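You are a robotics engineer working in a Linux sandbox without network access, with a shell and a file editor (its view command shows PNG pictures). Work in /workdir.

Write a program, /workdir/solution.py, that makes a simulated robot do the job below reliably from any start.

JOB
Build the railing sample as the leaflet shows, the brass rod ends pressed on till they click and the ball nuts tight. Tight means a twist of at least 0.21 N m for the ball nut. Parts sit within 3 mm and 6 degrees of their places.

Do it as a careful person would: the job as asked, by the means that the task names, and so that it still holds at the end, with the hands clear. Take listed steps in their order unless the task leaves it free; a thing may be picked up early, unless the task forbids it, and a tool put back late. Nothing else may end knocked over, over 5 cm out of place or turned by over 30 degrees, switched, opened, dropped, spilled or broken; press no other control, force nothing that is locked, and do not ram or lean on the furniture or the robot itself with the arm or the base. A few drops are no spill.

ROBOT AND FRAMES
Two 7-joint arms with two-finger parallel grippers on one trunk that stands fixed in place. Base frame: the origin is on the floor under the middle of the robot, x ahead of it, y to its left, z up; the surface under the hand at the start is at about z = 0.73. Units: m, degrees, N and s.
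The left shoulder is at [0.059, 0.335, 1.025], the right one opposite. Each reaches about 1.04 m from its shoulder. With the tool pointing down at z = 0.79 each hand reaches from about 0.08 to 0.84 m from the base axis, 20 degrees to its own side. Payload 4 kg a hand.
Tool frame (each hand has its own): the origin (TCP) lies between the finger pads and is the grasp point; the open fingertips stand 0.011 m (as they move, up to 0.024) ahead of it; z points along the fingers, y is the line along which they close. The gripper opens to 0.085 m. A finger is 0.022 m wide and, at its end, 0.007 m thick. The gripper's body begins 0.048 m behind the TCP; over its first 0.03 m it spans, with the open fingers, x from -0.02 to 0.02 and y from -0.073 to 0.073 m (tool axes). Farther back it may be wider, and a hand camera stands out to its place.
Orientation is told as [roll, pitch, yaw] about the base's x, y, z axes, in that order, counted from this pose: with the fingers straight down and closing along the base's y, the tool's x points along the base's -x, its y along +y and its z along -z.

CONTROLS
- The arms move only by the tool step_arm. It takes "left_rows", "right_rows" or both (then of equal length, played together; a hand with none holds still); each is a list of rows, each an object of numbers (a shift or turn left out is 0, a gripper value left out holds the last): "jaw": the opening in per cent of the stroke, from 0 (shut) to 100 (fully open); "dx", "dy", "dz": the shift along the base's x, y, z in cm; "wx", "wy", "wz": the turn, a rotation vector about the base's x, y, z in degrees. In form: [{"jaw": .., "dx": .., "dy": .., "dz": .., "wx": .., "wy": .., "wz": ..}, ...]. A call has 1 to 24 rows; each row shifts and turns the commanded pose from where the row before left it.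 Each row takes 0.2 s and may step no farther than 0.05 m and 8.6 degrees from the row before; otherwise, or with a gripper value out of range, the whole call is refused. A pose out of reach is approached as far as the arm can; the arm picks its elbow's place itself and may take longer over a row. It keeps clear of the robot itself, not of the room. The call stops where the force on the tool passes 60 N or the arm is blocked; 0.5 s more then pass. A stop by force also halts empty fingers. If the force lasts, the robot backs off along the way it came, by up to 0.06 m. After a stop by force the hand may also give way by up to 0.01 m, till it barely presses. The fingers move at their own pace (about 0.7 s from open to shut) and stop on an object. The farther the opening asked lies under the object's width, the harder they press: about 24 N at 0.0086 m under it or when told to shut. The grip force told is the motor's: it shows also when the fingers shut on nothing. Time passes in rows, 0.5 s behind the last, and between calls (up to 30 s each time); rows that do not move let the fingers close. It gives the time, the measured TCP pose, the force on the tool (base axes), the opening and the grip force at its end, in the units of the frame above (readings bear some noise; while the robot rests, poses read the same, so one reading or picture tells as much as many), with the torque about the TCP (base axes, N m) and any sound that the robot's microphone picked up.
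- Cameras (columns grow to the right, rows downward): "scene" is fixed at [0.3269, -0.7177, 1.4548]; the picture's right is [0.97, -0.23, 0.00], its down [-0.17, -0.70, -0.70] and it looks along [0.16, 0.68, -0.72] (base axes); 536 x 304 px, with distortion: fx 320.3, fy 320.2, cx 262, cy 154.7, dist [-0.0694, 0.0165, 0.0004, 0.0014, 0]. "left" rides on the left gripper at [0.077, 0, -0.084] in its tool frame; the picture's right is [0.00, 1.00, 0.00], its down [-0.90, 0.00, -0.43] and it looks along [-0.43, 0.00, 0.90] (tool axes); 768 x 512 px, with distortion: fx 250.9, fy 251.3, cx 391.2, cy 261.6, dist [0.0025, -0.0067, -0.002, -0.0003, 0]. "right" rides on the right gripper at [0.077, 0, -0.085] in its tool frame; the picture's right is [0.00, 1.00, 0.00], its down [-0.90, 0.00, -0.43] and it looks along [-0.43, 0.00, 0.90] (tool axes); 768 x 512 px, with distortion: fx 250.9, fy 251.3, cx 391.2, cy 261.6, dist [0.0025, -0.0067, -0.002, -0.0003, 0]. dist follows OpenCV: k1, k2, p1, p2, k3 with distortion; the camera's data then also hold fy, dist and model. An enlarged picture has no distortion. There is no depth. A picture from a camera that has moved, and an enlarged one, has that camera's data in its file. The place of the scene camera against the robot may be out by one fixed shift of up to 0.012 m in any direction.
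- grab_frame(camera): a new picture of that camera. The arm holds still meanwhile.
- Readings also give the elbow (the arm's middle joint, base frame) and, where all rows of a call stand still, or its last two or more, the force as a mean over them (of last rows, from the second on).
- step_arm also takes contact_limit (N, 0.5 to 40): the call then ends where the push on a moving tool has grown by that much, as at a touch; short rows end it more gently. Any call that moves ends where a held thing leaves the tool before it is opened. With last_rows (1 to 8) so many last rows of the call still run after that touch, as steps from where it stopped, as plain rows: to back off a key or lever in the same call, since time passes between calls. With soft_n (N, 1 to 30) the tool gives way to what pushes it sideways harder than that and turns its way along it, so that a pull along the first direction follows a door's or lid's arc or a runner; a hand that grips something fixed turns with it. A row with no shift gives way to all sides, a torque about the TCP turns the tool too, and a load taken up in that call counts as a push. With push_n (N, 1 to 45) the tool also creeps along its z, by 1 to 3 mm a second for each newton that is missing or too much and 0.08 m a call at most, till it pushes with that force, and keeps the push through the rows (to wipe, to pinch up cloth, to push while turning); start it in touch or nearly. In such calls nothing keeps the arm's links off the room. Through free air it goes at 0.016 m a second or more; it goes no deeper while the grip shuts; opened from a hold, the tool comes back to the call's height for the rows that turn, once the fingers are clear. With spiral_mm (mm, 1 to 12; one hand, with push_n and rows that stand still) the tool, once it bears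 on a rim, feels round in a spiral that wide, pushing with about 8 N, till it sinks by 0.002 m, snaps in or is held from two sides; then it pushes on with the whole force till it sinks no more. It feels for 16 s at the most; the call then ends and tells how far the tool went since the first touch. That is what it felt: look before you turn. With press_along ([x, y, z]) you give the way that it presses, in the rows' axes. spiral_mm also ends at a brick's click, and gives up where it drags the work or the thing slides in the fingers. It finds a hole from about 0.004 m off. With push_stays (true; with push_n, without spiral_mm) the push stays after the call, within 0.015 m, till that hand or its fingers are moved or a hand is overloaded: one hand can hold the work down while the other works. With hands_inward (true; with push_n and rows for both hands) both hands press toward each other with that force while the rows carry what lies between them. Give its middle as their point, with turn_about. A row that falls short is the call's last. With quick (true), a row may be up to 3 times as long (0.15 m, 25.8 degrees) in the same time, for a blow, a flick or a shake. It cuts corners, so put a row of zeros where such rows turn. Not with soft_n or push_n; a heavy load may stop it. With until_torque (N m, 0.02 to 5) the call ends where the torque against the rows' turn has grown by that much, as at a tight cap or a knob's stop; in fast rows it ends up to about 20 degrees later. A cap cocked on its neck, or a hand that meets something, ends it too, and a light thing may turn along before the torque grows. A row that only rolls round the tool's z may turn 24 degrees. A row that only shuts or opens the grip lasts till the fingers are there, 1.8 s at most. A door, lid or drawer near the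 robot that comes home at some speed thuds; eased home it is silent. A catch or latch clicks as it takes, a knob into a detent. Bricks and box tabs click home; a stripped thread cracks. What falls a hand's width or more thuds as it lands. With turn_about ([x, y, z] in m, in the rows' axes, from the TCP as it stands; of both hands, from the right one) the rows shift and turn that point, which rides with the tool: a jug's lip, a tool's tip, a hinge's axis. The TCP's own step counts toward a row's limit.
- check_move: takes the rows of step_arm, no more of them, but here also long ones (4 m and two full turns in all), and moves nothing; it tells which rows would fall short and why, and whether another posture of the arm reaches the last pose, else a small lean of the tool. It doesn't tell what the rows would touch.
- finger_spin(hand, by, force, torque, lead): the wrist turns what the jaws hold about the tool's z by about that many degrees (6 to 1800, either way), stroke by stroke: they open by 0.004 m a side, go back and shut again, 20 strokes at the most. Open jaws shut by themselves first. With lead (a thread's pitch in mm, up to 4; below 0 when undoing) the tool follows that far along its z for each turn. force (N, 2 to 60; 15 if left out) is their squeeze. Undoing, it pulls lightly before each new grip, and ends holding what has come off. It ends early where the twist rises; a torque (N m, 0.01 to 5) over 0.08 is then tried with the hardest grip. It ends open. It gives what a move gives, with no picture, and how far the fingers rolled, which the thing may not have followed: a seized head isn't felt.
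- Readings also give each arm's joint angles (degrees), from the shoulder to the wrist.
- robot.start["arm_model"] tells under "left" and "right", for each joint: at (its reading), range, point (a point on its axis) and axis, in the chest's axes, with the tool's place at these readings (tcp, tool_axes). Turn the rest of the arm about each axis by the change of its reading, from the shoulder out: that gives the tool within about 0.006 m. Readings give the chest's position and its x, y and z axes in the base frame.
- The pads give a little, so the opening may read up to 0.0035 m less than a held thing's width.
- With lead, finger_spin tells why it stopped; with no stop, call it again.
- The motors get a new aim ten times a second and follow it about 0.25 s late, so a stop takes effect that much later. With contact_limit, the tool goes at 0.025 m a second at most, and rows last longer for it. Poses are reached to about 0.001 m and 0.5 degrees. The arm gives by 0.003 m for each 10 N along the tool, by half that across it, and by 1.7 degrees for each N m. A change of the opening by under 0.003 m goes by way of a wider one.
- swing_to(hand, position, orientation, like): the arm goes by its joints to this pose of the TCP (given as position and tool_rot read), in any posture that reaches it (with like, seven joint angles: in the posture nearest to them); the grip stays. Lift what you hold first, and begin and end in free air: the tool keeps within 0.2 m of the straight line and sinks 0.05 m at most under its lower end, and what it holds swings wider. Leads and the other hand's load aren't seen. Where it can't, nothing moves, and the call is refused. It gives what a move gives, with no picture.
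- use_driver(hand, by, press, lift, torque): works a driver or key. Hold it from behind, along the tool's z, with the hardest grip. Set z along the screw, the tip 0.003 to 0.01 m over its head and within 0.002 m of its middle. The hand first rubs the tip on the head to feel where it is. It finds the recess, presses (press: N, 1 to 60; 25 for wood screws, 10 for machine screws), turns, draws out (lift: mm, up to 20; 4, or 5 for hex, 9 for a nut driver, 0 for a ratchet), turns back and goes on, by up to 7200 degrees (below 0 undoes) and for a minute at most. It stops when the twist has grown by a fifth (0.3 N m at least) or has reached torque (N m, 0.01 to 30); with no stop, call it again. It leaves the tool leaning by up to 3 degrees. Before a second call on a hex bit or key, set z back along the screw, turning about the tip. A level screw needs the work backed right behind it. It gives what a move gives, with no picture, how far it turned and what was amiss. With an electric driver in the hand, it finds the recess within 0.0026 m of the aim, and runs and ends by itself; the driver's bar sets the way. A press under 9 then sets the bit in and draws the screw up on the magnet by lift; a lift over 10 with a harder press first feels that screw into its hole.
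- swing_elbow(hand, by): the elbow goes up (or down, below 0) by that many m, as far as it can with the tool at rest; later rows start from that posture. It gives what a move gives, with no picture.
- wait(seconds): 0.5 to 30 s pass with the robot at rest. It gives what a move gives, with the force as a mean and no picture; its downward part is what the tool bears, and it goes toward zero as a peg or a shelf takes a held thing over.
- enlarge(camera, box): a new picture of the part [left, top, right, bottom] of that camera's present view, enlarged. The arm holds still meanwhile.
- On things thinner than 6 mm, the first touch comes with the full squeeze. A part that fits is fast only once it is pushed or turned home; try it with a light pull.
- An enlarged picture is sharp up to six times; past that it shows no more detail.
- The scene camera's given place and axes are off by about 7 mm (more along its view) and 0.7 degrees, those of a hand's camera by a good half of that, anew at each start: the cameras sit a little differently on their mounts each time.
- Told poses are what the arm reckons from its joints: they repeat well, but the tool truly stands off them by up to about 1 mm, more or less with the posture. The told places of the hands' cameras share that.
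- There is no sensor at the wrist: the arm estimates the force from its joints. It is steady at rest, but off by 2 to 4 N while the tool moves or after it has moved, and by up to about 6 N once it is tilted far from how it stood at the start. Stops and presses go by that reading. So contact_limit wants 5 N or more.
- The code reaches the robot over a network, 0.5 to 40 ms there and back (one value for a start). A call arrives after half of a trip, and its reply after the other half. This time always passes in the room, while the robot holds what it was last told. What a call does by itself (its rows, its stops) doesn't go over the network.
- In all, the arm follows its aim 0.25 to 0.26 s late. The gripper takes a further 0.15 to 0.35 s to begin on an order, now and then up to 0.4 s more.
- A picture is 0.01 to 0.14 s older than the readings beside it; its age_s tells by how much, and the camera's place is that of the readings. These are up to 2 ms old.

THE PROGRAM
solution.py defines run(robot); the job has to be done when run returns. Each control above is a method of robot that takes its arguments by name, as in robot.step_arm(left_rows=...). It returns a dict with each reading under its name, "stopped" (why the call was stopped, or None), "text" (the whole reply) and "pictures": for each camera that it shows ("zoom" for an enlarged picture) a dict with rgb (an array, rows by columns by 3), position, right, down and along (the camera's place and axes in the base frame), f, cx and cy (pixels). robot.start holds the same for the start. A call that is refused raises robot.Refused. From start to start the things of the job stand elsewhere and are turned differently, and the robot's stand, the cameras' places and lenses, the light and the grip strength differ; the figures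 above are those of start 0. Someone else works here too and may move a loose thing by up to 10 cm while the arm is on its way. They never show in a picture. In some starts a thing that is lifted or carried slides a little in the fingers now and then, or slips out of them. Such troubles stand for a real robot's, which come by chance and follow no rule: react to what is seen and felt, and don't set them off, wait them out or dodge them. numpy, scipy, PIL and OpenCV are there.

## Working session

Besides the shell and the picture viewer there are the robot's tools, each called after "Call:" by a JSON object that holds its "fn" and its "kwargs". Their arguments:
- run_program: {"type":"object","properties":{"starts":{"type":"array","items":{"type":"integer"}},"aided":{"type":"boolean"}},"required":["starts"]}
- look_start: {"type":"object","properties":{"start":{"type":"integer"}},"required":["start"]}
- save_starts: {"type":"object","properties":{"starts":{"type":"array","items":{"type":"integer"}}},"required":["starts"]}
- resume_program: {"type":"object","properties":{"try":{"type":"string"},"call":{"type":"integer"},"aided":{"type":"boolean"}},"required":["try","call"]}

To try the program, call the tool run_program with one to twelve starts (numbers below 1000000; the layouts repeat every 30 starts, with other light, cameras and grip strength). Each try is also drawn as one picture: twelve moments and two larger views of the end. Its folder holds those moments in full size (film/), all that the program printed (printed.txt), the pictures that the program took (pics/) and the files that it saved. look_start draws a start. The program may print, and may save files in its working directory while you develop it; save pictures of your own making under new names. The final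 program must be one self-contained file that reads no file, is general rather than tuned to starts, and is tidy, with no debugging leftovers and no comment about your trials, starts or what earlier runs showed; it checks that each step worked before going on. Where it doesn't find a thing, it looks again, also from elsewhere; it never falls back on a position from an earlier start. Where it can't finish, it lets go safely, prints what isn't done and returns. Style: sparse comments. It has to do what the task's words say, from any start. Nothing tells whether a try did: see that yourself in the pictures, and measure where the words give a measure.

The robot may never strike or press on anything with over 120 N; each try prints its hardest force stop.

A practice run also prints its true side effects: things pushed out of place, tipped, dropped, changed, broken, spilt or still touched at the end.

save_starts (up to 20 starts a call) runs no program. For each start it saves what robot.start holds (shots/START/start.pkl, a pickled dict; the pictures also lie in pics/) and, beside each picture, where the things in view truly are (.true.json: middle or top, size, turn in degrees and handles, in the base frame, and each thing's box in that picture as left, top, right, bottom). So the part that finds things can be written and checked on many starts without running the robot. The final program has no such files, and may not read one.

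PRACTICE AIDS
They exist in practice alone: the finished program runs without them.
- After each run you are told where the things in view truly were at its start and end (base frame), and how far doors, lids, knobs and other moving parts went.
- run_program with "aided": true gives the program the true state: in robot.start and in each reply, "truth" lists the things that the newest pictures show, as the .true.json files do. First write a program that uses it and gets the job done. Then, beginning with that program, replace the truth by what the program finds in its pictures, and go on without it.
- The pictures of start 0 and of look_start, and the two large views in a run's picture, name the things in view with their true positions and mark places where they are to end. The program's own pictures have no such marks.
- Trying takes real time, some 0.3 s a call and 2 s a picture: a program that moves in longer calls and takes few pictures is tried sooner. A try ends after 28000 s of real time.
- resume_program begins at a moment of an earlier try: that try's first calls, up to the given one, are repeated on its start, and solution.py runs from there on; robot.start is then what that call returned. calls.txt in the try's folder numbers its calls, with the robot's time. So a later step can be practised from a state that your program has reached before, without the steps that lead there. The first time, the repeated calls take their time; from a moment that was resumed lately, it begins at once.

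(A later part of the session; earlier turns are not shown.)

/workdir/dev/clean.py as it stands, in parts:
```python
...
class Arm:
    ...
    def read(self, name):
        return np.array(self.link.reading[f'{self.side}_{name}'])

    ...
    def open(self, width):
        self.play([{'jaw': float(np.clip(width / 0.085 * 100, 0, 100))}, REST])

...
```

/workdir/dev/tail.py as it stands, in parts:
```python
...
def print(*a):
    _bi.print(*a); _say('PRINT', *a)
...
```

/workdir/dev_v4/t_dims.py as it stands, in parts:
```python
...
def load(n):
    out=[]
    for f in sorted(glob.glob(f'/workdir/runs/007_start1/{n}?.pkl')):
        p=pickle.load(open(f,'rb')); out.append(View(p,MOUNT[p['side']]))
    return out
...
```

```bash
cd /workdir && cat dev/k_vis.py; cat dev/tail.py dev/rl.py dev/ed.py; ls runs | tail -30
```

```text
def ring(radius, z, n=48):
    a = np.linspace(0, 2 * np.pi, n, endpoint=False)
    return np.c_[radius * np.cos(a), radius * np.sin(a), np.full(n, z)]


def rect(hx, hy, z, x=0.0, y=0.0):
    return np.array([[x + hx, y + hy, z], [x - hx, y + hy, z], [x - hx, y - hy, z], [x + hx, y - hy, z]], float)


def loop(points):
    return np.stack([points, np.roll(points, -1, axis=0)], axis=1)


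def lathe(*profile):
    return np.vstack([ring(r, z) for r, z in profile])


def prism(*levels):
    """Edges of a stack of like polygons."""
    return np.vstack([loop(p) for p in levels] + [np.stack(pair, axis=1) for pair in zip(levels, levels[1:])])


def hidden(planes, eye, points):
    """Which points the convex body hides from the eye."""
    a = planes[:, :3] @ eye + planes[:, 3]
    b = points @ planes[:, :3].T + planes[:, 3]
    t = a / np.where(a == b, 1e-12, a - b)
    enter = np.where((a > 0) & (b <= 0), t, 0).max(axis=1)
    leave = np.where((a <= 0) & (b > 0), t, 1).min(axis=1)
    return ~((a > 0) & (b > 0)).any(axis=1) & (0 < enter) & (enter < leave)


class Shape:
    """A part in mm: convex bodies seen by their outline, convex blocks seen by their edges, and marks."""

    def __init__(self, bodies=(), blocks=(), marks=()):
        self.bodies = [np.asarray(b) * MM for b in bodies]
        self.marks = np.vstack([np.empty((0, 2, 3)), *blocks, *marks]) * MM
        solids = self.bodies + [b.reshape(-1, 3) * MM for b in blocks]
        hulls = [ConvexHull(solid[::3] if len(solid) > 90 else solid) for solid in solids]
        self.planes = [np.unique(hull.equations.round(7), axis=0) + [0, 0, 0, 0.15 * MM] for hull in hulls]
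        self.solids, self.vertices = solids, np.vstack(solids)
        self.low, self.high = self.vertices.min(axis=0), self.vertices.max(axis=0)
        self.middle, self.radius = (self.low + self.high) / 2, np.linalg.norm(self.high - self.low) / 2
        self.corners = np.array(np.meshgrid(*zip(self.low, self.high))).reshape(3, -1).T

    @cached_property
    def cloud(self):
        """Points on the surface, some 5 mm apart."""
        points = []
        for solid, planes in zip(self.solids, self.planes):
            spans = zip(solid.min(axis=0), solid.max(axis=0))
            grid = np.array(np.meshgrid(*[np.linspace(a, b, min(3 + 2 * int((b - a) / 0.011), 45)) for a, b in spans])).reshape(3, -1).T
            depth = (grid @ planes[:, :3].T + planes[:, 3]).max(axis=1)
            points.append(grid[(depth < 1.5 * MM) & (depth > -3 * MM)])
        return np.vstack(points)

    def clearance(self, poses, points, enough=0.03):
        """How near the points come to the shape in any of these poses."""
        least = enough
        for T in poses:
            near = points[(np.abs(points - apply(T, self.middle)) < np.abs(T[:3, :3]) @ (self.high - self.middle) + least).all(axis=1)]
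            local = (near - T[:3, 3]) @ T[:3, :3]
            for solid, planes in zip(self.solids, self.planes):
                close = local[((local > solid.min(axis=0) - enough) & (local < solid.max(axis=0) + enough)).all(axis=1)]
                least = (close @ planes[:, :3].T + planes[:, 3]).max(axis=1).min(initial=least)
            if least < 0:
                break
        return least

    def hides(self, eye, points):
        return np.any([hidden(planes, eye, points) for planes in self.planes], axis=0)

    def contour(self, eye, count):
        """Points and tangents along what shows from the eye, in the part's frame."""
        segments = [self.marks]
        for body in self.bodies:
            ahead = unit(body.mean(axis=0) - eye)
            side = unit(np.cross(ahead, np.eye(3)[np.argmin(np.abs(ahead))]))
            rays = (body - eye) @ np.array([side, np.cross(ahead, side), ahead]).T
            hull = cv2.convexHull((1000 * rays[:, :2] / rays[:, 2:]).astype(np.float32), returnPoints=False)
            segments.append(loop(body[hull.ravel()]))
        a, b = np.vstack(segments).swapaxes(0, 1)
        lengths = np.linalg.norm(unit(b - eye) - unit(a - eye), axis=1)
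        ends = np.cumsum(lengths)
        at = (np.arange(count) + 0.5) / count * ends[-1]
        k = np.searchsorted(ends, at)
        points = b[k] + (a - b)[k] * ((ends[k] - at) / lengths[k])[:, None]
        shown = ~self.hides(eye, points)
        return points[shown], unit(b - a)[k][shown]

    def halo(self, eye, count, gap):
        """Points and tangents along a line that runs round the silhouette at this gap."""
        points, tangents = self.contour(eye, count)
        across = unit(np.cross(tangents, points - eye))
        points, tangents, across = np.r_[points, points], np.r_[tangents, tangents], np.r_[across, -across]
        outside = ~np.any([self.hides(eye, 3 * (points + d * across) - 2 * eye) for d in (0.5 * MM, 1.5 * gap)], axis=0)
        return (points + gap * across)[outside], tangents[outside]


def sample(image, uv):
    uv = uv.astype(np.float32)
    flat = uv.reshape(len(uv), -1, 2)
    values = cv2.remap(image, flat[..., 0], flat[..., 1], cv2.INTER_LINEAR, borderMode=cv2.BORDER_REPLICATE)
    return values.reshape(uv.shape[:-1] + image.shape[2:])


def blank(mask, points):
    cv2.fillConvexPoly(mask, cv2.convexHull(points.round().astype(np.int32)), 0)


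def directions(image, faint):
    """Edge directions with the angle doubled, so that their sign drops out; length 1 for a clear edge."""
    gx, gy = (cv2.Sobel(image, cv2.CV_32F, *d, scale=1 / 8) for d in ((1, 0), (0, 1)))
    xx, yy, xy = (product @ np.ones(3, np.float32) for product in (gx * gx, gy * gy, gx * gy))
    return np.dstack([xx - yy, 2 * xy]) / (xx + yy + faint ** 2)[..., None]


def pattern(normals):
    """The doubled directions of a contour, weighted so that its rarer directions count as much as the common ones."""
    weights = (normals @ inv(normals.T @ normals + 0.15 * len(normals) * np.eye(2)) * normals).sum(axis=1)
    u, v = normals.T
    return (np.c_[u * u - v * v, 2 * u * v] * (weights / weights.sum())[:, None]).astype(np.float32)


class View:
    """An undistorted picture, its camera pose and the things that may stand in its way."""

    def __init__(self, picture, mount=np.eye(4), hands=()):
        axes = Rotation.from_matrix(np.array([picture['right'], picture['down'], picture['along']]).T).as_matrix()
        self.told = pose(picture['position'], axes)
        self.T = self.told @ mount
        self.f, self.centre = picture['f'], np.array([picture['cx'], picture['cy']])
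        self.rgb = np.ascontiguousarray(picture['rgb'])
        self.size = np.array(self.rgb.shape[1::-1])
        self.hands = self.blockers = list(hands)
        self.blurred, self.open = {}, np.pad(np.ones(self.size[::-1] - 6, np.float32), 3)

    def among(self, things):
        self.blockers = self.hands + [(thing.shape, thing.T) for thing in things]
        return self

    def ignoring(self, things=(), bodies=()):
        """A copy with no edges along the contours of these things, nor anywhere on these bodies."""
        view, lines = copy(self), np.zeros(self.open.shape, np.uint8)
        for thing in things:
            u, v = self.project(apply(thing.T, self.outline(thing.shape, thing.T, 1500)[0])).round().astype(int).T
            lines[v, u] = 1
        view.open = self.open * (1 - cv2.dilate(lines, np.ones((7, 7))))
        for shape, T in bodies:
            for local in (apply(inv(self.T) @ T, solid) for solid in shape.solids):
                if (local[:, 2] > 0.01).all():
                    blank(view.open, self.pixels(local))
        view.edges, view.blurred = self.edges * view.open[..., None], {}
        return view

    @cached_property
    def tone(self):
        return cv2.GaussianBlur(np.sqrt(self.rgb.astype(np.float32) + 8), (0, 0), 1.0)

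    @cached_property
    def edges(self):
        return directions(self.tone, 4 * self.grain)

    @cached_property
    def grain(self):
        slopes = np.dstack([cv2.Sobel(self.tone, cv2.CV_32F, *d, scale=1 / 8)[::3, ::3] for d in ((1, 0), (0, 1))])
        return float(np.percentile(np.linalg.norm(slopes, axis=2), 40)) + 0.005

    @property
    def eye(self):
        return self.T[:3, 3]

    def pixels(self, local):
        return self.centre + self.f * local[..., :2] / np.maximum(local[..., 2:], 1e-3)

    def project(self, points):
        return self.pixels(apply(inv(self.T), points))

    def on_level(self, uv, z):
        rays = np.c_[(np.reshape(uv, (-1, 2)) - self.centre) / self.f, np.ones(np.size(uv) // 2)] @ self.T[:3, :3].T
        return self.eye + rays * ((z - self.eye[2]) / np.minimum(rays[:, 2], -1e-3))[:, None]

    def shows(self, points):
        shown = (np.abs(self.project(points) - (self.size - 1) / 2) < self.size / 2 - 3.5).all(axis=1)
        rays = unit(points - self.eye)
        for shape, T in self.blockers:
            middle = apply(T, shape.middle) - self.eye
            near = shown & ((rays @ middle) ** 2 > middle @ middle - shape.radius ** 2)
            if near.any():
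                shown[near] = ~shape.hides(apply(inv(T), self.eye), apply(inv(T), points[near]))
        return shown

    def outline(self, shape, T, count, gap=0.0):
        """The shown points of a part's contour, their normals in the picture, and the share that shows."""
        eye = apply(inv(T), self.eye)
        points, tangents = shape.halo(eye, count, gap) if gap else shape.contour(eye, count)
        shown = self.shows(apply(T, points))
        points, tangents = points[shown], tangents[shown]
        along = unit(self.project(apply(T, points + tangents * 0.1 * MM)) - self.project(apply(T, points)))
        return points, along[:, ::-1] * [1, -1], shown.mean() if len(shown) else 0.0

    def scale(self, point):
        return self.f / max(apply(inv(self.T), point)[2], 0.02)

    def match(self, shape, T, reach, count=400):
        """For points of the contour, the nearest clear edge across it."""
        points, normals, _ = self.outline(shape, T, count)
        if not len(points):
            return points, normals, np.empty(0), np.empty(0)
        uv = self.project(apply(T, points))
        wide = max(reach * self.scale(apply(T, shape.middle)), 2.0)
        steps = np.arange(-np.ceil(wide) - 2, np.ceil(wide) + 3)
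        line = uv[:, None] + steps[:, None] * normals[:, None]
        along = (normals[:, ::-1] * [-1, 1])[:, None]
        profile = sum(sample(self.tone, line + k * along) for k in (-2, 0, 2)) / 3
        slope = np.linalg.norm(profile[:, 2:] - profile[:, :-2], axis=2) / 2
        before, here, after = slope[:, :-2], slope[:, 1:-1], slope[:, 2:]
        clear = here ** 2 / (here ** 2 + (4 * self.grain) ** 2)
        merit = clear * here ** 0.2 * np.exp(-(steps[2:-2] / wide) ** 2) * ((here >= before) & (here > after))
        k = (np.arange(len(uv)), merit.argmax(axis=1))
        offset = steps[2:-2][k[1]] + np.clip(0.5 * (after[k] - before[k]) / np.maximum(2 * here[k] - before[k] - after[k], 1e-6), -1, 1)
        return points, normals, (uv * normals).sum(axis=1) + offset, clear[k] * (merit[k] > 0)

    def clutter(self, shape, T):
        """How much of the ground just outside the silhouette has strong edges along it."""
        points, normals, _ = self.outline(shape, T, 120, 4 / self.scale(apply(T, shape.middle)))
        if len(points) < 8:
            return 0.0
        edges = sample(self.edges, self.project(apply(T, points)))
        return float((edges * np.linalg.norm(edges, axis=1, keepdims=True) ** 4 * pattern(normals)).sum())

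    def agreement(self, shape, T, shifts=np.zeros((1, 3)), blur=0.4 * MM, count=240):
        """How well edges in the picture run along the contour, for each shift of the part, and how much of it shows."""
        points, normals, share = self.outline(shape, T, count)
        if len(points) < 8:
            return np.zeros(len(shifts)), 0.0
        sigma = round(max(blur * self.scale(apply(T, shape.middle)), 0.5) * 2) / 2
        if sigma not in self.blurred:
            self.blurred[sigma] = cv2.GaussianBlur(self.edges, (0, 0), sigma) * np.sqrt(1 + (sigma / 2) ** 2)
        R = self.T[:3, :3]
        local = ((apply(T, points) - self.eye) @ R).astype(np.float32) + (shifts @ R).astype(np.float32)[:, None]
        return np.tensordot(sample(self.blurred[sigma], self.pixels(local)), pattern(normals)), share


def nudge(x):
    return pose(x[:3], Rotation.from_rotvec(x[3:6]).as_matrix())


def adjust(sights, model, sigma, reaches):
    """Robust fit of contours: sights pairs views with shapes, model(x) gives their poses, sigma how free each x is."""
    x = np.zeros(len(sigma))
    for reach in reaches:
        matches = [(view, view.scale(apply(T, shape.middle)) * reach / 4, *view.match(shape, T, reach))
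                   for (view, shape), T in zip(sights, model(x * sigma))]
        weight = np.concatenate([match[-1] for match in matches])

        def misfit(x):
            return np.concatenate([((view.project(apply(T, points)) * normals).sum(axis=1) - target) / scale
                                   for (view, scale, points, normals, target, _), T in zip(matches, model(x * sigma))])

        r = misfit(x)
        J = np.array([(misfit(x + d) - r) / 1e-3 for d in 1e-3 * np.eye(len(x))]).T
        step = np.zeros(len(x))
        for k in range(8):
            w = 0.1 * weight / (1 + (r + J @ step) ** 2 / (9 if k < 2 else 1)) ** (1 if k < 5 else 2)
            step = -np.linalg.solve(J.T @ (w[:, None] * J) + np.eye(len(x)), J.T @ (w * r) + x)
        x = x + step
    near = np.abs(r + J @ step) < 1.5
    return x * sigma, float((weight * near).sum() / max(len(weight), 1))


def fit(views, shape, T, pivot, free, reaches):
    """Fits a part's pose; free tells how far it may shift (mm) along and turn (degrees) about the pivot's axes."""
    rest = inv(pivot) @ T
    sigma = np.r_[np.multiply(free[:3], MM), np.radians(free[3:])]
    x, _ = adjust([(view, shape) for view in views], lambda x: [pivot @ nudge(x) @ rest] * len(views), sigma, np.multiply(reaches, MM))
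    return pivot @ nudge(x) @ rest


def support(views, shape, T):
    """How well the pictures bear a pose out, from 0 to 1."""
    scores, shares = np.array([np.r_[view.agreement(shape, T)] for view in views]).T
    return float(scores @ shares / (shares.sum() + 0.1))


def seek(views, shape, poses, shifts, blur):
    """The best of these poses, with the best of these shifts."""
    scores = np.array([sum(np.multiply(*view.agreement(shape, T, shifts, blur, 120)) for view in views) for T in poses])
    best, shift = np.unravel_index(scores.argmax(), scores.shape)
    return shifted(poses[best], shifts[shift])


# ---- development tail ----
import pickle as _pk, time as _tm, traceback as _tb, builtins as _bi
_LOG, _PH, _ST = [], [], {}
_f = open('log.txt', 'w')
_NAME = {'post': 'square post', 'rail': 'handrail', 'rod': 'cross rod', 'cover': 'square cover', 'washer': 'stepped washer', 'nut': 'ball nut', 'neck': 'brass neck', 'end': 'brass rod end'}
np.set_printoptions(precision=1, suppress=True, linewidth=200)
def _say(*a):
    J = _ST.get('job')
    _bi.print(f"{J.link.reading['t']:6.0f} c{_ST.get('calls', 0)} p{len(_PH)}" if J else '', *a, file=_f, flush=True)
def print(*a):
    _bi.print(*a); _say('PRINT', *a)
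def _err(kind, T):
    same = [u for u in _ST.get('truth', []) if u['name'] == _NAME.get(kind)]
    if not same: return ''
    c = apply(T, SHAPES[kind].middle); u = min(same, key=lambda u: np.linalg.norm(c - u['centre']))
    return f"err {(c - u['centre']) / MM} tilt {np.degrees(np.arccos(np.clip(T[2, 2], -1, 1))):.0f}/{u['tilt']}"
def _snap(J): return [(t.kind, t.T.copy()) for t in J.things]
def _wrap(owner, name, after):
    old = getattr(owner, name) if not isinstance(owner, dict) else owner[name]
    def new(*a, **k):
        pre = after(None, *a, **k) if after.__code__.co_varnames[0] == 'both' else None
        r = old(*a, **k)
        after((pre, r) if after.__code__.co_varnames[0] == 'both' else r, *a, **k)
        return r
    owner.__setitem__(name, new) if isinstance(owner, dict) else setattr(owner, name, new)
def _call(r, link, control, **k):
    _ST['calls'] = _ST.get('calls', 0) + 1
    if r.get('truth'): _ST['truth'] = r['truth']
    for _s in ('left', 'right'):
        if any(row.get('jaw') == 0 for row in k.get(_s + '_rows', [])): _say(f"  shut {_s} {r[_s + '_opening'] / MM:.1f} {r[_s + '_grasp_force']}")
    extra = [l[:170] for l in r['text'].split('\n') if l.startswith(('heard', 'stopped')) and 'changed by as much' not in l or 'first touch' in l]
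    if extra: _say('  reply', extra)
_wrap(Link, 'call', _call)
def _photo(v, arm, points):
    v.n = len(_PH); _PH.append(dict(side=arm.side, T=arm.T, op=float(arm.read('opening')), mount=arm.mount, told=v.told, f=v.f, centre=v.centre, truth=_ST.get('truth'), things=_snap(_ST['job']), call=_ST['calls']))
_wrap(Arm, 'photo', _photo)
def _weigh(r, views, kind, T, slant=0, close=False):
    if close and not _ST.get('study') and hasattr(views[0], 'n'):
        _say('  weigh', kind, [v.n for v in views], f'{r.score:.2f} moved', (r.middle - apply(T, r.shape.middle)) / MM, _err(kind, r.T))
        _LOG.append(('weigh', [v.n for v in views], kind, T, slant, r.T, r.score))
_wrap(globals(), 'weigh', _weigh)
def _study(both, views, thing, mat):
    _ST['study'] = both is None
    if both and both[1]:
        r = both[1]; _say('  study', thing.kind, [v.n for v in views], f'{r.score:.2f}', r.plain, _err(r.kind, r.T)); _LOG.append(('study', [v.n for v in views], thing.kind, thing.T, mat.plate.T, r.T, r.score))
_wrap(globals(), 'study', _study)
def _regrip(r, view, tool, thing):
    d = r @ inv(thing.grip); c = thing.shape.middle
    _say('  regrip', thing.kind, view.n, 'shift', (apply(r, c) - apply(thing.grip, c)) / MM, 'turn', np.degrees(rotvec(d[:3, :3])), f'sup {support([view], thing.shape, tool @ thing.grip):.2f}>{support([view], thing.shape, tool @ r):.2f}', _err(thing.kind, tool @ r))
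    _LOG.append(('regrip', [view.n], thing.kind, thing.grip, tool, r))
_wrap(globals(), 'regrip', _regrip)
def _gauge(both, J, arm, *a):
    if both is None: return J.plate.T.copy()
    old, v = both
    _say('  gauge', arm.side, v.n, 'moved', (J.plate.T - old)[:2, 3] / MM, f'yaw {np.degrees(J.plate.T[1, 0]):.2f} sup {support([v.among(J.others(J.plate))], J.plate.shape, J.plate.T):.2f}',
         *[f"top {(apply(t.T, [0, 0, .15]) - apply(J.place(*k), [0, 0, .15]))[:2] / MM}" for k, t in J.built.items() if k[0] == 'post'])
    _LOG.append(('gauge', [v.n], old, J.plate.T))
_wrap(Bench, 'gauge', _gauge)
_wrap(Bench, 'shown', lambda r, J, view, guesses: _say('  shown', guesses[0].kind, view.n, f'{r.max():.2f} #{r.argmax()} at {np.degrees(np.arctan2(*(view.eye - J.plate.T[:3, 3] - 0.1 * Z)[[0, 2]])):.0f}', _err(guesses[0].kind, guesses[r.argmax()].T)))
_wrap(Job, 'perched', lambda r, J, kind, index, views: _say('  perched', r and (round(r.score, 2), _err(kind, r.T))))
_wrap(Job, 'advance', lambda r, J, arm, T, way, *a, **k: _say('  advance', r, f'gap {(T[:3, 3] - arm.T[:3, 3]) @ way / MM:.1f} off', (arm.T - T)[:3, 3] / MM, 'F', arm.read('wrist_force'), 'stop' * bool(J.link.reading['stopped'])))
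_wrap(Job, 'twist', lambda r, J, arm: _say(f'  twist {r:.2f}'))
_wrap(Job, 'squeeze', lambda r, J, way, d: _say(f'  squeeze {d / MM:.0f} gap {(J.left.T - J.right.T)[1, 3] / MM:.1f}', J.left.read('wrist_force')[1], J.right.read('wrist_force')[1]))
_wrap(Job, 'plan', lambda r, J, arm, thing, course, choices: _say('  plan', arm.side, thing.kind, f'aside {np.degrees(np.arccos(np.clip(course[0][0][2, 2], -1, 1))):.0f}' if course[0] and not course[2] else '', thing.middle / MM, r and (round(r.cost), round(float(np.degrees(np.arccos(np.clip(-r.grip.T[2, 2], -1, 1))))), len(r.options), round((r.grip.width + r.grip.gap) / MM), r.grip.proper)))
_wrap(Bench, 'hunt', lambda r, J, kind: _say('  hunt', kind, [(t.kind, round(t.score, 2), _err(t.kind, t.T)) for t in J.loose if t.kind == kind]))
_wrap(Bench, 'tune', lambda r, J, arm, plate: _say('  tune', arm.side, arm.mount[:3, 3] / MM, r[0] is not None and r[0][:3, 3] / MM, bool(r[1])))
_wrap(Bench, 'explore', lambda r, J: _say('  found', ' '.join(f'{t.kind}{t.score:.2f}' + '~' * (not t.plain) for t in J.loose), 'lacking', J.lacking()))
_wrap(Job, 'push_rod', lambda r, J, index, out=0: _say(f'  push_rod from {out / MM:.0f} to {r / MM:.1f}'))
_wrap(Job, 'thread', lambda r, J, index: _say('  threaded'))
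_wrap(Job, 'trace', lambda r, J, kind, index: _say('  traced', (kind, index) in J.built, kind in J.missed))
_wrap(Arm, 'unwind', lambda r, arm, *a: _say('  UNWIND', arm.side))
def _install(both, J, kind, index):
    if both is None:
        _say('INSTALL', kind, index, f'cpu {_tm.process_time():.0f}')
        if (kind, index) == _UNTIL: raise KeyboardInterrupt
    else: _pk.dump(dict(log=_LOG, photos=_PH, mat=J.mat.T), open('log.pkl', 'wb'))
_wrap(Job, 'install', _install)
_wrap(Job, '__init__', lambda r, J, robot: _ST.update(job=J))
_run = run
def run(robot):
    try: _run(robot)
    except KeyboardInterrupt: pass
    except Exception: _say(_tb.format_exc()); _bi.print(_tb.format_exc()[-600:])
    _say(f'END cpu {_tm.process_time():.0f}'); _pk.dump(dict(log=_LOG, photos=_PH, mat=_ST['job'].mat.T), open('log.pkl', 'wb'))
# load logs of real runs
import sys, pickle, glob
sys.path.insert(0,'/workdir/dev')
exec(open('/workdir/dev/dv.py').read())
for f in ('k_parts','k_find','k_arm','k_bench','k_job'): exec(open(f'/workdir/dev/{f}.py').read())
NAME = {'post': 'square post', 'rail': 'handrail', 'rod': 'cross rod', 'cover': 'square cover', 'washer': 'stepped washer', 'nut': 'ball nut', 'neck': 'brass neck', 'end': 'brass rod end'}
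class Run:
    def __init__(s,name):
        s.name=name; s.d=pickle.load(open(f'/workdir/runs/{name}/log.pkl','rb')); s.files=sorted(glob.glob(f'/workdir/runs/{name}/pics/*_zoom.png'),key=lambda f:int(f.split('/')[-1].split('_')[0])); s.log=s.d['log']; s.mat=s.d['mat']; s.ph=s.d['photos']
    def view(s,n,skip=None):
        e=s.ph[n]; T=e['told']; rgb=cv2.imread(s.files[n])[:,:,::-1]
        v=View(dict(position=T[:3,3],right=T[:3,0],down=T[:3,1],along=T[:3,2],f=e['f'],cx=e['centre'][0],cy=e['centre'][1],rgb=rgb),e['mount'],[(hand_shape(round(e['op']/MM)),e['T'])])
        v.n=n; v.tool=e['T']; v.things=[Thing(k,T) for k,T in e['things']]
        v.among([t for t in v.things if skip is None or np.linalg.norm(t.middle-skip)>0.012])
        return v
    def truth(s,n,kind,c):
        same=[u for u in s.ph[n]['truth'] or [] if u['name']==NAME.get(kind)]
        return min(same,key=lambda u:np.linalg.norm(c-u['centre'])) if same else None
def label(im,t):
    cv2.putText(im,t,(5,26),0,0.9,(0,255,255),2); return im
def sub(s,a,b,n=1):
    assert s.count(a)>=1,(a,s.count(a))
    assert n!=1 or s.count(a)==1,(a,s.count(a))
    return s.replace(a,b)
def between(s,a,b,new):
    i=s.index(a); j=s.index(b,i) if b else len(s); return s[:i]+new+s[j:]
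022_start9
023_start0
023_start1
023_start3
023_start9
024_start0
024_start1
024_start3
024_start4
024_start7
024_start9
025_start1
025_start2
025_start4
025_start5
025_start6
025_start7
025_start8
026_start30
026_start32
026_start33
026_start38
026_start39
026_start6
027_start60
027_start62
027_start63
027_start66
027_start68
027_start69
```

```bash
cd /workdir && ls runs/027_start66 && grep -n 'INSTALL nut' runs/027_start66/log.txt; sed -n '/INSTALL nut 0/,$p' runs/027_start66/log.txt | grep -v '  plan\|  gauge\|squeeze' | cut -c1-170 | head -120; cat runs/027_start66/printed.txt | tail -30
```

```text
calls.txt
film
film.png
log.pkl
log.txt
pics
printed.txt
solution.py
329:  1337 c653 p137 INSTALL nut 0 cpu 187
368:  1790 c849 p142 INSTALL nut 1 cpu 213
  1337 c653 p137 INSTALL nut 0 cpu 187
  1357 c659 p139   weigh nut [138] 0.68 moved [ 1.8 -1.   0. ] err [-0.7 -0.1  0. ] tilt 0/0
  1362 c662 p140   weigh nut [138, 139] 0.73 moved [-0.6 -0.2  0. ] err [-1.3 -0.3  0.1] tilt 0/0
  1366 c664 p140   advance True gap 0.1 off [-0.3 -0.4  0.1] F [ 0.3 -0.7 -1.7] 
  1367 c665 p140   shut left 32.9 23.3
  1412 c669 p140   UNWIND left
  1423 c672 p141   regrip nut 140 shift [1.  0.6 0.5] turn [-0.   0.1  0. ] sup 0.33>0.71 err [-0.   0.3 -0.2] tilt 1/1
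  1427 c676 p141   advance True gap -0.7 off [ 0.7  0.5 -0.7] F [-1.   0.9  0.8] 
  1439 c682 p141   advance True gap -0.2 off [-0.3 -0.1 -0.2] F [-0.1  0.8  0.6] 
  1448 c685 p141   shut left 31.9 22.6
  1462 c689 p141   shut left 32.5 23.3
  1478 c693 p141   shut left 32.9 22.6
  1492 c697 p141   shut left 33.2 22.7
  1506 c701 p141   shut left 33.2 22.6
  1520 c705 p141   shut left 33.2 22.3
  1535 c709 p141   shut left 32.9 22.7
  1553 c721 p141   twist 0.25
  1571 c735 p141   twist 0.06
  1578 c738 p141   shut left 31.9 23.0
  1593 c742 p141   shut left 32.9 22.9
  1611 c754 p141   twist 0.21
  1629 c768 p141   twist 0.03
  1634 c771 p141   shut left 32.9 22.6
  1648 c775 p141   shut left 32.5 23.0
  1662 c779 p141   shut left 32.5 22.7
  1681 c791 p141   twist 0.21
  1700 c805 p141   twist 0.06
  1705 c808 p141   shut left 31.9 22.9
  1719 c812 p141   shut left 32.9 22.8
  1733 c816 p141   shut left 32.5 22.7
  1748 c820 p141   shut left 32.5 22.8
  1764 c832 p141   twist 0.26
  1783 c846 p141   twist 0.08
  1790 c849 p142   shown nut 141 0.45 #0 at -20 err [-1.2 -0.8  0.1] tilt 0/0
  1790 c849 p142 INSTALL nut 1 cpu 213
  1811 c857 p145   study nut [142, 143, 144] 0.66 True err [-1.1  1.4  0.1] tilt 0/0
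  1830 c862 p147   weigh nut [146] 0.48 moved [-0.4 -0.9  0. ] err [-1.6  0.6  0.2] tilt 0/0
  1834 c865 p148   weigh nut [146, 147] 0.54 moved [ 0.  -0.1  0. ] err [-1.5  0.5  0.2] tilt 0/0
  1839 c869 p148   advance True gap -0.0 off [ 0.4 -0.4 -0. ] F [-0.2 -0.4  0.8] 
  1840 c870 p148   shut right 32.9 23.1
  1848 c872 p148   reply ['stopped in row 12 (right hand): the held thing left the tool; the commanded pose is now the measured one']
  1848 c872 p148 PRINT nut 2: the nut slipped out
  1851 c874 p148   traced False True
  1866 c881 p151   hunt nut [('nut', np.float64(0.57), 'err [-2.1  0.9  0.2] tilt 75/75')]
  1887 c888 p154   study nut [151, 152, 153] 0.72 True err [-1.8  0.3  0.9] tilt 76/75
  1896 c890 p155   weigh nut [154] 0.70 moved [-0.4  0.1 -0. ] err [-2.2  0.4  0.9] tilt 76/75
  1906 c893 p156   weigh nut [154, 155] 0.71 moved [0.5 0.1 0. ] err [-1.3  0.3  0.9] tilt 76/75
  1909 c895 p157   weigh nut [154, 155, 156] 0.72 moved [0.3 0.1 0. ] err [-1.5  0.3  0.9] tilt 76/75
  1909 c895 p157   study nut [154, 155, 156] 0.71 True err [-1.5  0.3  1. ] tilt 76/75
  1921 c898 p158   weigh nut [154, 155, 156, 157] 0.73 moved [ 0.3  0.3 -0.1] err [-1.2  0.6  0.8] tilt 76/75
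  1925 c900 p158   advance True gap 0.3 off [-0.2  0.5  0.3] F [ 1.4 -0.3  1.7] 
  1926 c901 p158   shut right 31.9 22.4
  1935 c905 p159   regrip nut 158 shift [ 0.1 -0.3  0.5] turn [ 0.  -0.1 -0. ] sup 0.69>0.79 err [-0.5  1.1  1.2] tilt 0/2
  1942 c911 p159   advance False gap 0.8 off [0.5 0.6 0.8] F [ 0.9  0.2 -0.4] stop
  1956 c918 p161   weigh nut [160] 0.62 moved [-2.  -0.7 -0. ] err [-2.7 -0.6  0. ] tilt 0/0
  1960 c920 p162   weigh nut [160, 161] 0.72 moved [-1.4  0.1  0. ] err [-2.1  0.2  0.1] tilt 0/0
  1964 c922 p163   weigh nut [160, 161, 162] 0.68 moved [-1.3  1.   0. ] err [-2.1  1.1  0.1] tilt 0/0
  1964 c922 p163   study nut [160, 161, 162] 0.68 True err [-2.1  1.1  0.1] tilt 0/0
  1974 c925 p164   weigh nut [160, 161, 162, 163] 0.71 moved [ 0.1  0.1 -0. ] err [-2.   1.2  0. ] tilt 0/0
  1979 c929 p164   advance True gap -0.4 off [-0.3 -0.6 -0.4] F [ 0.4  0.3 -0.1] 
  1981 c930 p164   shut right 33.2 22.3
  1996 c935 p165   regrip nut 164 shift [ 1.3 -0.6  0.7] turn [0. 0. 0.] sup 0.23>0.64 err [ 0.5  1.  -1.4] tilt 0/0
  2000 c939 p165   advance True gap 0.4 off [-0.3 -0.3  0.4] F [ 1.6 -1.3  2.2] 
  2016 c947 p165   advance True gap -0.4 off [-0.2  0.3 -0.4] F [ 0.4 -0.8 -0.9] 
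  2023 c950 p165   shut right 33.2 23.0
  2038 c954 p165   shut right 33.2 22.9
  2053 c958 p165   shut right 32.9 22.7
  2068 c962 p165   shut right 33.2 22.8
  2082 c966 p165   shut right 32.9 22.7
  2098 c970 p165   shut right 32.9 22.7
  2112 c974 p165   shut right 32.9 22.8
  2131 c986 p165   twist 0.35
  2149 c1000 p165   twist 0.03
  2153 c1003 p166   shown nut 165 0.51 #0 at -20 err [-2.1  1.   0.1] tilt 0/0
  2158 c1004 p166 PRINT not done: nut 1 tight
  2158 c1004 p166 END cpu 262
cover 2: the cover slipped out
cover 2: the cover would not go home
neck 2: the neck slipped out
rail 1: the rail slipped out
rail 1: the rail slipped out
nut 2: the nut slipped out
not done: nut 1 tight
```

```bash
cd /workdir && for r in runs/02[4-7]_start*; do echo "$r $(grep -A0 'twist' $r/log.txt | awk '{printf "%s ", $NF}') | $(sed -n '/INSTALL nut 0/,$p' $r/log.txt | grep '  shut' | awk '{print $5,$6,$7}' | uniq -w4 | tr '\n' ';')"; done
```

```text
runs/024_start0 0.29 -0.05 -- 0.26 -0.04  | 
runs/024_start1  | 
runs/024_start3 0.71 0.08 -- 0.66 0.03  | 
runs/024_start4  | 
runs/024_start7  | 
runs/024_start9 0.25 -0.04 -- 0.28 -0.07  | 
runs/025_start1 0.24 -0.02 -- 0.19 -0.13  | 
runs/025_start2  | 
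runs/025_start4 0.29 -0.04 -- 0.51 0.26  | 
runs/025_start5 0.42 0.02 -- 0.27 -0.17  | 
runs/025_start6 0.21 0.03 0.23 0.01 -- 0.17 -0.11  | 
runs/025_start7 0.50 0.01 -- 0.63 0.14  | 
runs/025_start8 0.53 0.10 -- 0.60 0.00  | 
runs/026_start30  | 
runs/026_start32 0.968)] 0.968)] -- 0.968)] 0.968)]  | 
runs/026_start33 0.968)] 0.968)] -- 0.968)] 0.968)] -- twist -- 0.968)] 0.968)]  | 
runs/026_start38  | 
runs/026_start39  | 
runs/026_start6  | 
runs/027_start60  | 
runs/027_start62 0.79 0.07 -- 0.55 0.03  | right 32.5 45.0;left 32.8 44.8;right 33.3 44.8;
runs/027_start63 0.34 -0.01 -- 0.35 -0.02  | right 32.0 29.2;
runs/027_start66 0.25 0.06 -- 0.21 0.03 -- 0.21 0.06 -- 0.26 0.08 -- 0.35 0.03  | left 32.9 23.3;right 32.9 23.1;
runs/027_start68  | 
runs/027_start69 0.59 0.07 -- 0.53 0.11  | right 32.7 36.7;
```

```bash
cd /workdir && cat > /tmp/nt.py <<'E'
import pickle,glob,re
for r in sorted(glob.glob('runs/02[4-7]_start*')):
    try: d=pickle.load(open(r+'/log.pkl','rb'))
    except Exception: continue
    tw=re.findall(r'twist (-?[\d.]+)\n',open(r+'/log.txt').read())
    if not tw: continue
    print(r,tw)
    for e in d['photos'][-1:]:
        for u in e['truth'] or []:
            if u['name'] in('ball nut','square post','stepped washer'): print('   ',{k:v for k,v in u.items() if k not in('box','size')})
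E
python /tmp/nt.py | cut -c1-200 | head -90; tail -5 runs/027_start66/calls.txt | cut -c1-200
```

```text
runs/024_start0 ['0.29', '-0.05', '0.26', '-0.04']
    {'name': 'square post', 'centre': [0.428, 0.09, 0.855], 'yaw': -90.0, 'tilt': 0, 'foot_top_z': [0.754, 0.956]}
    {'name': 'stepped washer', 'centre': [0.427, 0.09, 0.942], 'yaw': -124.0, 'tilt': 0, 'foot_top_z': [0.938, 0.947]}
    {'name': 'square post', 'centre': [0.427, -0.07, 0.855], 'yaw': 89.0, 'tilt': 0, 'foot_top_z': [0.754, 0.956]}
    {'name': 'stepped washer', 'centre': [0.428, -0.07, 0.942], 'yaw': -95.0, 'tilt': 0, 'foot_top_z': [0.938, 0.947]}
    {'name': 'ball nut', 'centre': [0.427, -0.07, 0.968], 'yaw': -171.0, 'tilt': 0, 'foot_top_z': [0.947, 0.989]}
    {'name': 'ball nut', 'centre': [0.428, 0.09, 0.968], 'yaw': 141.0, 'tilt': 0, 'foot_top_z': [0.947, 0.989]}
runs/024_start3 ['0.71', '0.08', '0.66', '0.03']
    {'name': 'square post', 'centre': [0.476, -0.026, 0.855], 'yaw': -93.0, 'tilt': 0, 'foot_top_z': [0.754, 0.956]}
    {'name': 'stepped washer', 'centre': [0.476, -0.026, 0.942], 'yaw': -78.0, 'tilt': 0, 'foot_top_z': [0.938, 0.947]}
    {'name': 'square post', 'centre': [0.483, 0.134, 0.855], 'yaw': -93.0, 'tilt': 0, 'foot_top_z': [0.754, 0.956]}
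    {'name': 'stepped washer', 'centre': [0.482, 0.134, 0.942], 'yaw': -90.0, 'tilt': 0, 'foot_top_z': [0.938, 0.947]}
    {'name': 'ball nut', 'centre': [0.483, 0.134, 0.968], 'yaw': -175.0, 'tilt': 0, 'foot_top_z': [0.947, 0.989]}
    {'name': 'ball nut', 'centre': [0.476, -0.025, 0.968], 'yaw': 112.0, 'tilt': 0, 'foot_top_z': [0.947, 0.989]}
runs/024_start9 ['0.25', '-0.04', '0.28', '-0.07']
    {'name': 'square post', 'centre': [0.529, -0.011, 0.855], 'yaw': -90.0, 'tilt': 0, 'foot_top_z': [0.754, 0.956]}
    {'name': 'stepped washer', 'centre': [0.529, -0.012, 0.942], 'yaw': -104.0, 'tilt': 0, 'foot_top_z': [0.938, 0.947]}
    {'name': 'square post', 'centre': [0.529, -0.17, 0.855], 'yaw': -91.0, 'tilt': 0, 'foot_top_z': [0.754, 0.956]}
    {'name': 'stepped washer', 'centre': [0.53, -0.171, 0.942], 'yaw': -58.0, 'tilt': 0, 'foot_top_z': [0.938, 0.947]}
    {'name': 'ball nut', 'centre': [0.529, -0.17, 0.968], 'yaw': -15.0, 'tilt': 0, 'foot_top_z': [0.947, 0.989]}
    {'name': 'ball nut', 'centre': [0.529, -0.011, 0.968], 'yaw': 107.0, 'tilt': 0, 'foot_top_z': [0.947, 0.989]}
runs/025_start1 ['0.24', '-0.02', '0.19', '-0.13']
    {'name': 'square post', 'centre': [0.528, 0.14, 0.855], 'yaw': -90.0, 'tilt': 0, 'foot_top_z': [0.754, 0.956]}
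    {'name': 'stepped washer', 'centre': [0.528, 0.139, 0.942], 'yaw': -46.0, 'tilt': 0, 'foot_top_z': [0.938, 0.947]}
    {'name': 'square post', 'centre': [0.528, -0.02, 0.855], 'yaw': 89.0, 'tilt': 0, 'foot_top_z': [0.754, 0.956]}
    {'name': 'stepped washer', 'centre': [0.529, -0.02, 0.942], 'yaw': -63.0, 'tilt': 0, 'foot_top_z': [0.938, 0.947]}
    {'name': 'ball nut', 'centre': [0.528, 0.139, 0.968], 'yaw': -139.0, 'tilt': 0, 'foot_top_z': [0.947, 0.989]}
    {'name': 'ball nut', 'centre': [0.528, -0.02, 0.968], 'yaw': -36.0, 'tilt': 0, 'foot_top_z': [0.947, 0.989]}
runs/025_start4 ['0.29', '-0.04', '0.51', '0.26']
    {'name': 'square post', 'centre': [0.429, 0.09, 0.855], 'yaw': -91.0, 'tilt': 0, 'foot_top_z': [0.754, 0.956]}
    {'name': 'stepped washer', 'centre': [0.429, -0.07, 0.942], 'yaw': -102.0, 'tilt': 0, 'foot_top_z': [0.938, 0.947]}
    {'name': 'square post', 'centre': [0.429, -0.07, 0.855], 'yaw': -91.0, 'tilt': 0, 'foot_top_z': [0.754, 0.956]}
    {'name': 'stepped washer', 'centre': [0.429, 0.089, 0.942], 'yaw': -131.0, 'tilt': 0, 'foot_top_z': [0.938, 0.947]}
    {'name': 'ball nut', 'centre': [0.429, 0.09, 0.968], 'yaw': 21.0, 'tilt': 0, 'foot_top_z': [0.947, 0.989]}
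    {'name': 'ball nut', 'centre': [0.429, -0.07, 0.968], 'yaw': 37.0, 'tilt': 0, 'foot_top_z': [0.947, 0.989]}
runs/025_start5 ['0.42', '0.02', '0.27', '-0.17']
    {'name': 'square post', 'centre': [0.527, 0.029, 0.855], 'yaw': 89.0, 'tilt': 0, 'foot_top_z': [0.754, 0.956]}
    {'name': 'stepped washer', 'centre': [0.528, 0.189, 0.942], 'yaw': -98.0, 'tilt': 0, 'foot_top_z': [0.938, 0.947]}
    {'name': 'square post', 'centre': [0.528, 0.19, 0.855], 'yaw': 89.0, 'tilt': 0, 'foot_top_z': [0.754, 0.956]}
    {'name': 'stepped washer', 'centre': [0.527, 0.03, 0.942], 'yaw': -77.0, 'tilt': 0, 'foot_top_z': [0.938, 0.947]}
    {'name': 'ball nut', 'centre': [0.527, 0.029, 0.968], 'yaw': -154.0, 'tilt': 0, 'foot_top_z': [0.947, 0.989]}
    {'name': 'ball nut', 'centre': [0.528, 0.19, 0.968], 'yaw': 1.0, 'tilt': 0, 'foot_top_z': [0.947, 0.989]}
runs/025_start6 ['0.21', '0.03', '0.23', '0.01', '0.17', '-0.11']
    {'name': 'square post', 'centre': [0.578, 0.139, 0.855], 'yaw': 89.0, 'tilt': 0, 'foot_top_z': [0.754, 0.956]}
    {'name': 'stepped washer', 'centre': [0.578, 0.139, 0.942], 'yaw': 5.0, 'tilt': 0, 'foot_top_z': [0.938, 0.947]}
    {'name': 'square post', 'centre': [0.578, -0.02, 0.855], 'yaw': -91.0, 'tilt': 0, 'foot_top_z': [0.754, 0.956]}
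    {'name': 'stepped washer', 'centre': [0.579, -0.02, 0.942], 'yaw': -112.0, 'tilt': 0, 'foot_top_z': [0.938, 0.947]}
    {'name': 'ball nut', 'centre': [0.578, 0.139, 0.968], 'yaw': 121.0, 'tilt': 0, 'foot_top_z': [0.947, 0.989]}
    {'name': 'ball nut', 'centre': [0.578, -0.02, 0.968], 'yaw': 27.0, 'tilt': 0, 'foot_top_z': [0.947, 0.989]}
runs/025_start7 ['0.50', '0.01', '0.63', '0.14']
    {'name': 'square post', 'centre': [0.528, 0.14, 0.855], 'yaw': -90.0, 'tilt': 0, 'foot_top_z': [0.754, 0.956]}
    {'name': 'stepped washer', 'centre': [0.529, 0.139, 0.942], 'yaw': -143.0, 'tilt': 0, 'foot_top_z': [0.938, 0.947]}
    {'name': 'square post', 'centre': [0.528, -0.02, 0.855], 'yaw': -90.0, 'tilt': 0, 'foot_top_z': [0.754, 0.956]}
    {'name': 'stepped washer', 'centre': [0.529, -0.02, 0.942], 'yaw': -62.0, 'tilt': 0, 'foot_top_z': [0.938, 0.947]}
    {'name': 'ball nut', 'centre': [0.528, -0.019, 0.968], 'yaw': 20.0, 'tilt': 0, 'foot_top_z': [0.947, 0.989]}
    {'name': 'ball nut', 'centre': [0.528, 0.14, 0.968], 'yaw': -148.0, 'tilt': 0, 'foot_top_z': [0.947, 0.989]}
runs/025_start8 ['0.53', '0.10', '0.60', '0.00']
    {'name': 'square post', 'centre': [0.428, 0.14, 0.855], 'yaw': 90.0, 'tilt': 0, 'foot_top_z': [0.754, 0.956]}
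    {'name': 'stepped washer', 'centre': [0.427, 0.14, 0.942], 'yaw': -141.0, 'tilt': 0, 'foot_top_z': [0.938, 0.947]}
    {'name': 'square post', 'centre': [0.427, -0.019, 0.855], 'yaw': -90.0, 'tilt': 0, 'foot_top_z': [0.754, 0.956]}
    {'name': 'stepped washer', 'centre': [0.427, -0.02, 0.942], 'yaw': -53.0, 'tilt': 0, 'foot_top_z': [0.938, 0.947]}
    {'name': 'ball nut', 'centre': [0.426, -0.019, 0.968], 'yaw': 32.0, 'tilt': 0, 'foot_top_z': [0.947, 0.99]}
    {'name': 'ball nut', 'centre': [0.427, 0.14, 0.968], 'yaw': -88.0, 'tilt': 0, 'foot_top_z': [0.947, 0.99]}
runs/027_start62 ['0.79', '0.07', '0.55', '0.03']
    {'name': 'square post', 'centre': [0.58, 0.09, 0.855], 'yaw': 89.0, 'tilt': 0, 'foot_top_z': [0.754, 0.956]}
    {'name': 'stepped washer', 'centre': [0.578, -0.07, 0.942], 'yaw': -102.0, 'tilt': 0, 'foot_top_z': [0.938, 0.947]}
    {'name': 'square post', 'centre': [0.577, -0.07, 0.855], 'yaw': -92.0, 'tilt': 0, 'foot_top_z': [0.754, 0.956]}
    {'name': 'stepped washer', 'centre': [0.581, 0.089, 0.942], 'yaw': -54.0, 'tilt': 0, 'foot_top_z': [0.938, 0.947]}
    {'name': 'ball nut', 'centre': [0.578, -0.07, 0.968], 'yaw': -79.0, 'tilt': 0, 'foot_top_z': [0.947, 0.989]}
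    {'name': 'ball nut', 'centre': [0.581, 0.09, 0.968], 'yaw': -88.0, 'tilt': 0, 'foot_top_z': [0.947, 0.989]}
runs/027_start63 ['0.34', '-0.01', '0.35', '-0.02']
    {'name': 'square post', 'centre': [0.478, -0.02, 0.855], 'yaw': -91.0, 'tilt': 0, 'foot_top_z': [0.754, 0.956]}
    {'name': 'stepped washer', 'centre': [0.478, -0.02, 0.942], 'yaw': -110.0, 'tilt': 0, 'foot_top_z': [0.938, 0.947]}
    {'name': 'square post', 'centre': [0.478, 0.14, 0.855], 'yaw': -90.0, 'tilt': 0, 'foot_top_z': [0.754, 0.956]}
    {'name': 'stepped washer', 'centre': [0.479, 0.139, 0.942], 'yaw': -126.0, 'tilt': 0, 'foot_top_z': [0.938, 0.947]}
    {'name': 'ball nut', 'centre': [0.478, 0.14, 0.968], 'yaw': -96.0, 'tilt': 0, 'foot_top_z': [0.947, 0.989]}
    {'name': 'ball nut', 'centre': [0.478, -0.02, 0.968], 'yaw': 128.0, 'tilt': 0, 'foot_top_z': [0.947, 0.989]}
runs/027_start66 ['0.25', '0.06', '0.21', '0.03', '0.21', '0.06', '0.26', '0.08', '0.35', '0.03']
    {'name': 'square post', 'centre': [0.578, 0.14, 0.855], 'yaw': 90.0, 'tilt': 0, 'foot_top_z': [0.754, 0.956]}
    {'name': 'stepped washer', 'centre': [0.578, 0.139, 0.942], 'yaw': 8.0, 'tilt': 0, 'foot_top_z': [0.938, 0.947]}
    {'name': 'square post', 'centre': [0.577, -0.02, 0.855], 'yaw': -90.0, 'tilt': 0, 'foot_top_z': [0.754, 0.956]}
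    {'name': 'stepped washer', 'centre': [0.577, -0.02, 0.942], 'yaw': -114.0, 'tilt': 0, 'foot_top_z': [0.938, 0.947]}
    {'name': 'ball nut', 'centre': [0.578, 0.14, 0.968], 'yaw': 75.0, 'tilt': 0, 'foot_top_z': [0.947, 0.989]}
    {'name': 'ball nut', 'centre': [0.577, -0.02, 0.968], 'yaw': -160.0, 'tilt': 0, 'foot_top_z': [0.947, 0.989]}
runs/027_start69 ['0.59', '0.07', '0.53', '0.11']
    {'name': 'square post', 'centre': [0.528, -0.011, 0.855], 'yaw': -90.0, 'tilt': 0, 'foot_top_z': [0.754, 0.956]}
    {'name': 'stepped washer', 'centre': [0.528, -0.011, 0.942], 'yaw': -98.0, 'tilt': 0, 'foot_top_z': [0.938, 0.947]}
    {'name': 'square post', 'centre': [0.528, -0.17, 0.855], 'yaw': -91.0, 'tilt': 0, 'foot_top_z': [0.754, 0.956]}
    {'name': 'stepped washer', 'centre': [0.528, -0.17, 0.942], 'yaw': -110.0, 'tilt': 0, 'foot_top_z': [0.938, 0.947]}
    {'name': 'ball nut', 'centre': [0.528, -0.17, 0.968], 'yaw': -128.0, 'tilt': 0, 'foot_top_z': [0.947, 0.989]}
1000 2149.2 s step_arm
1001 2150.3 s step_arm
1002 2152.9 s step_arm
1003 2152.9 s enlarge
1004 2157.7 s step_arm
```

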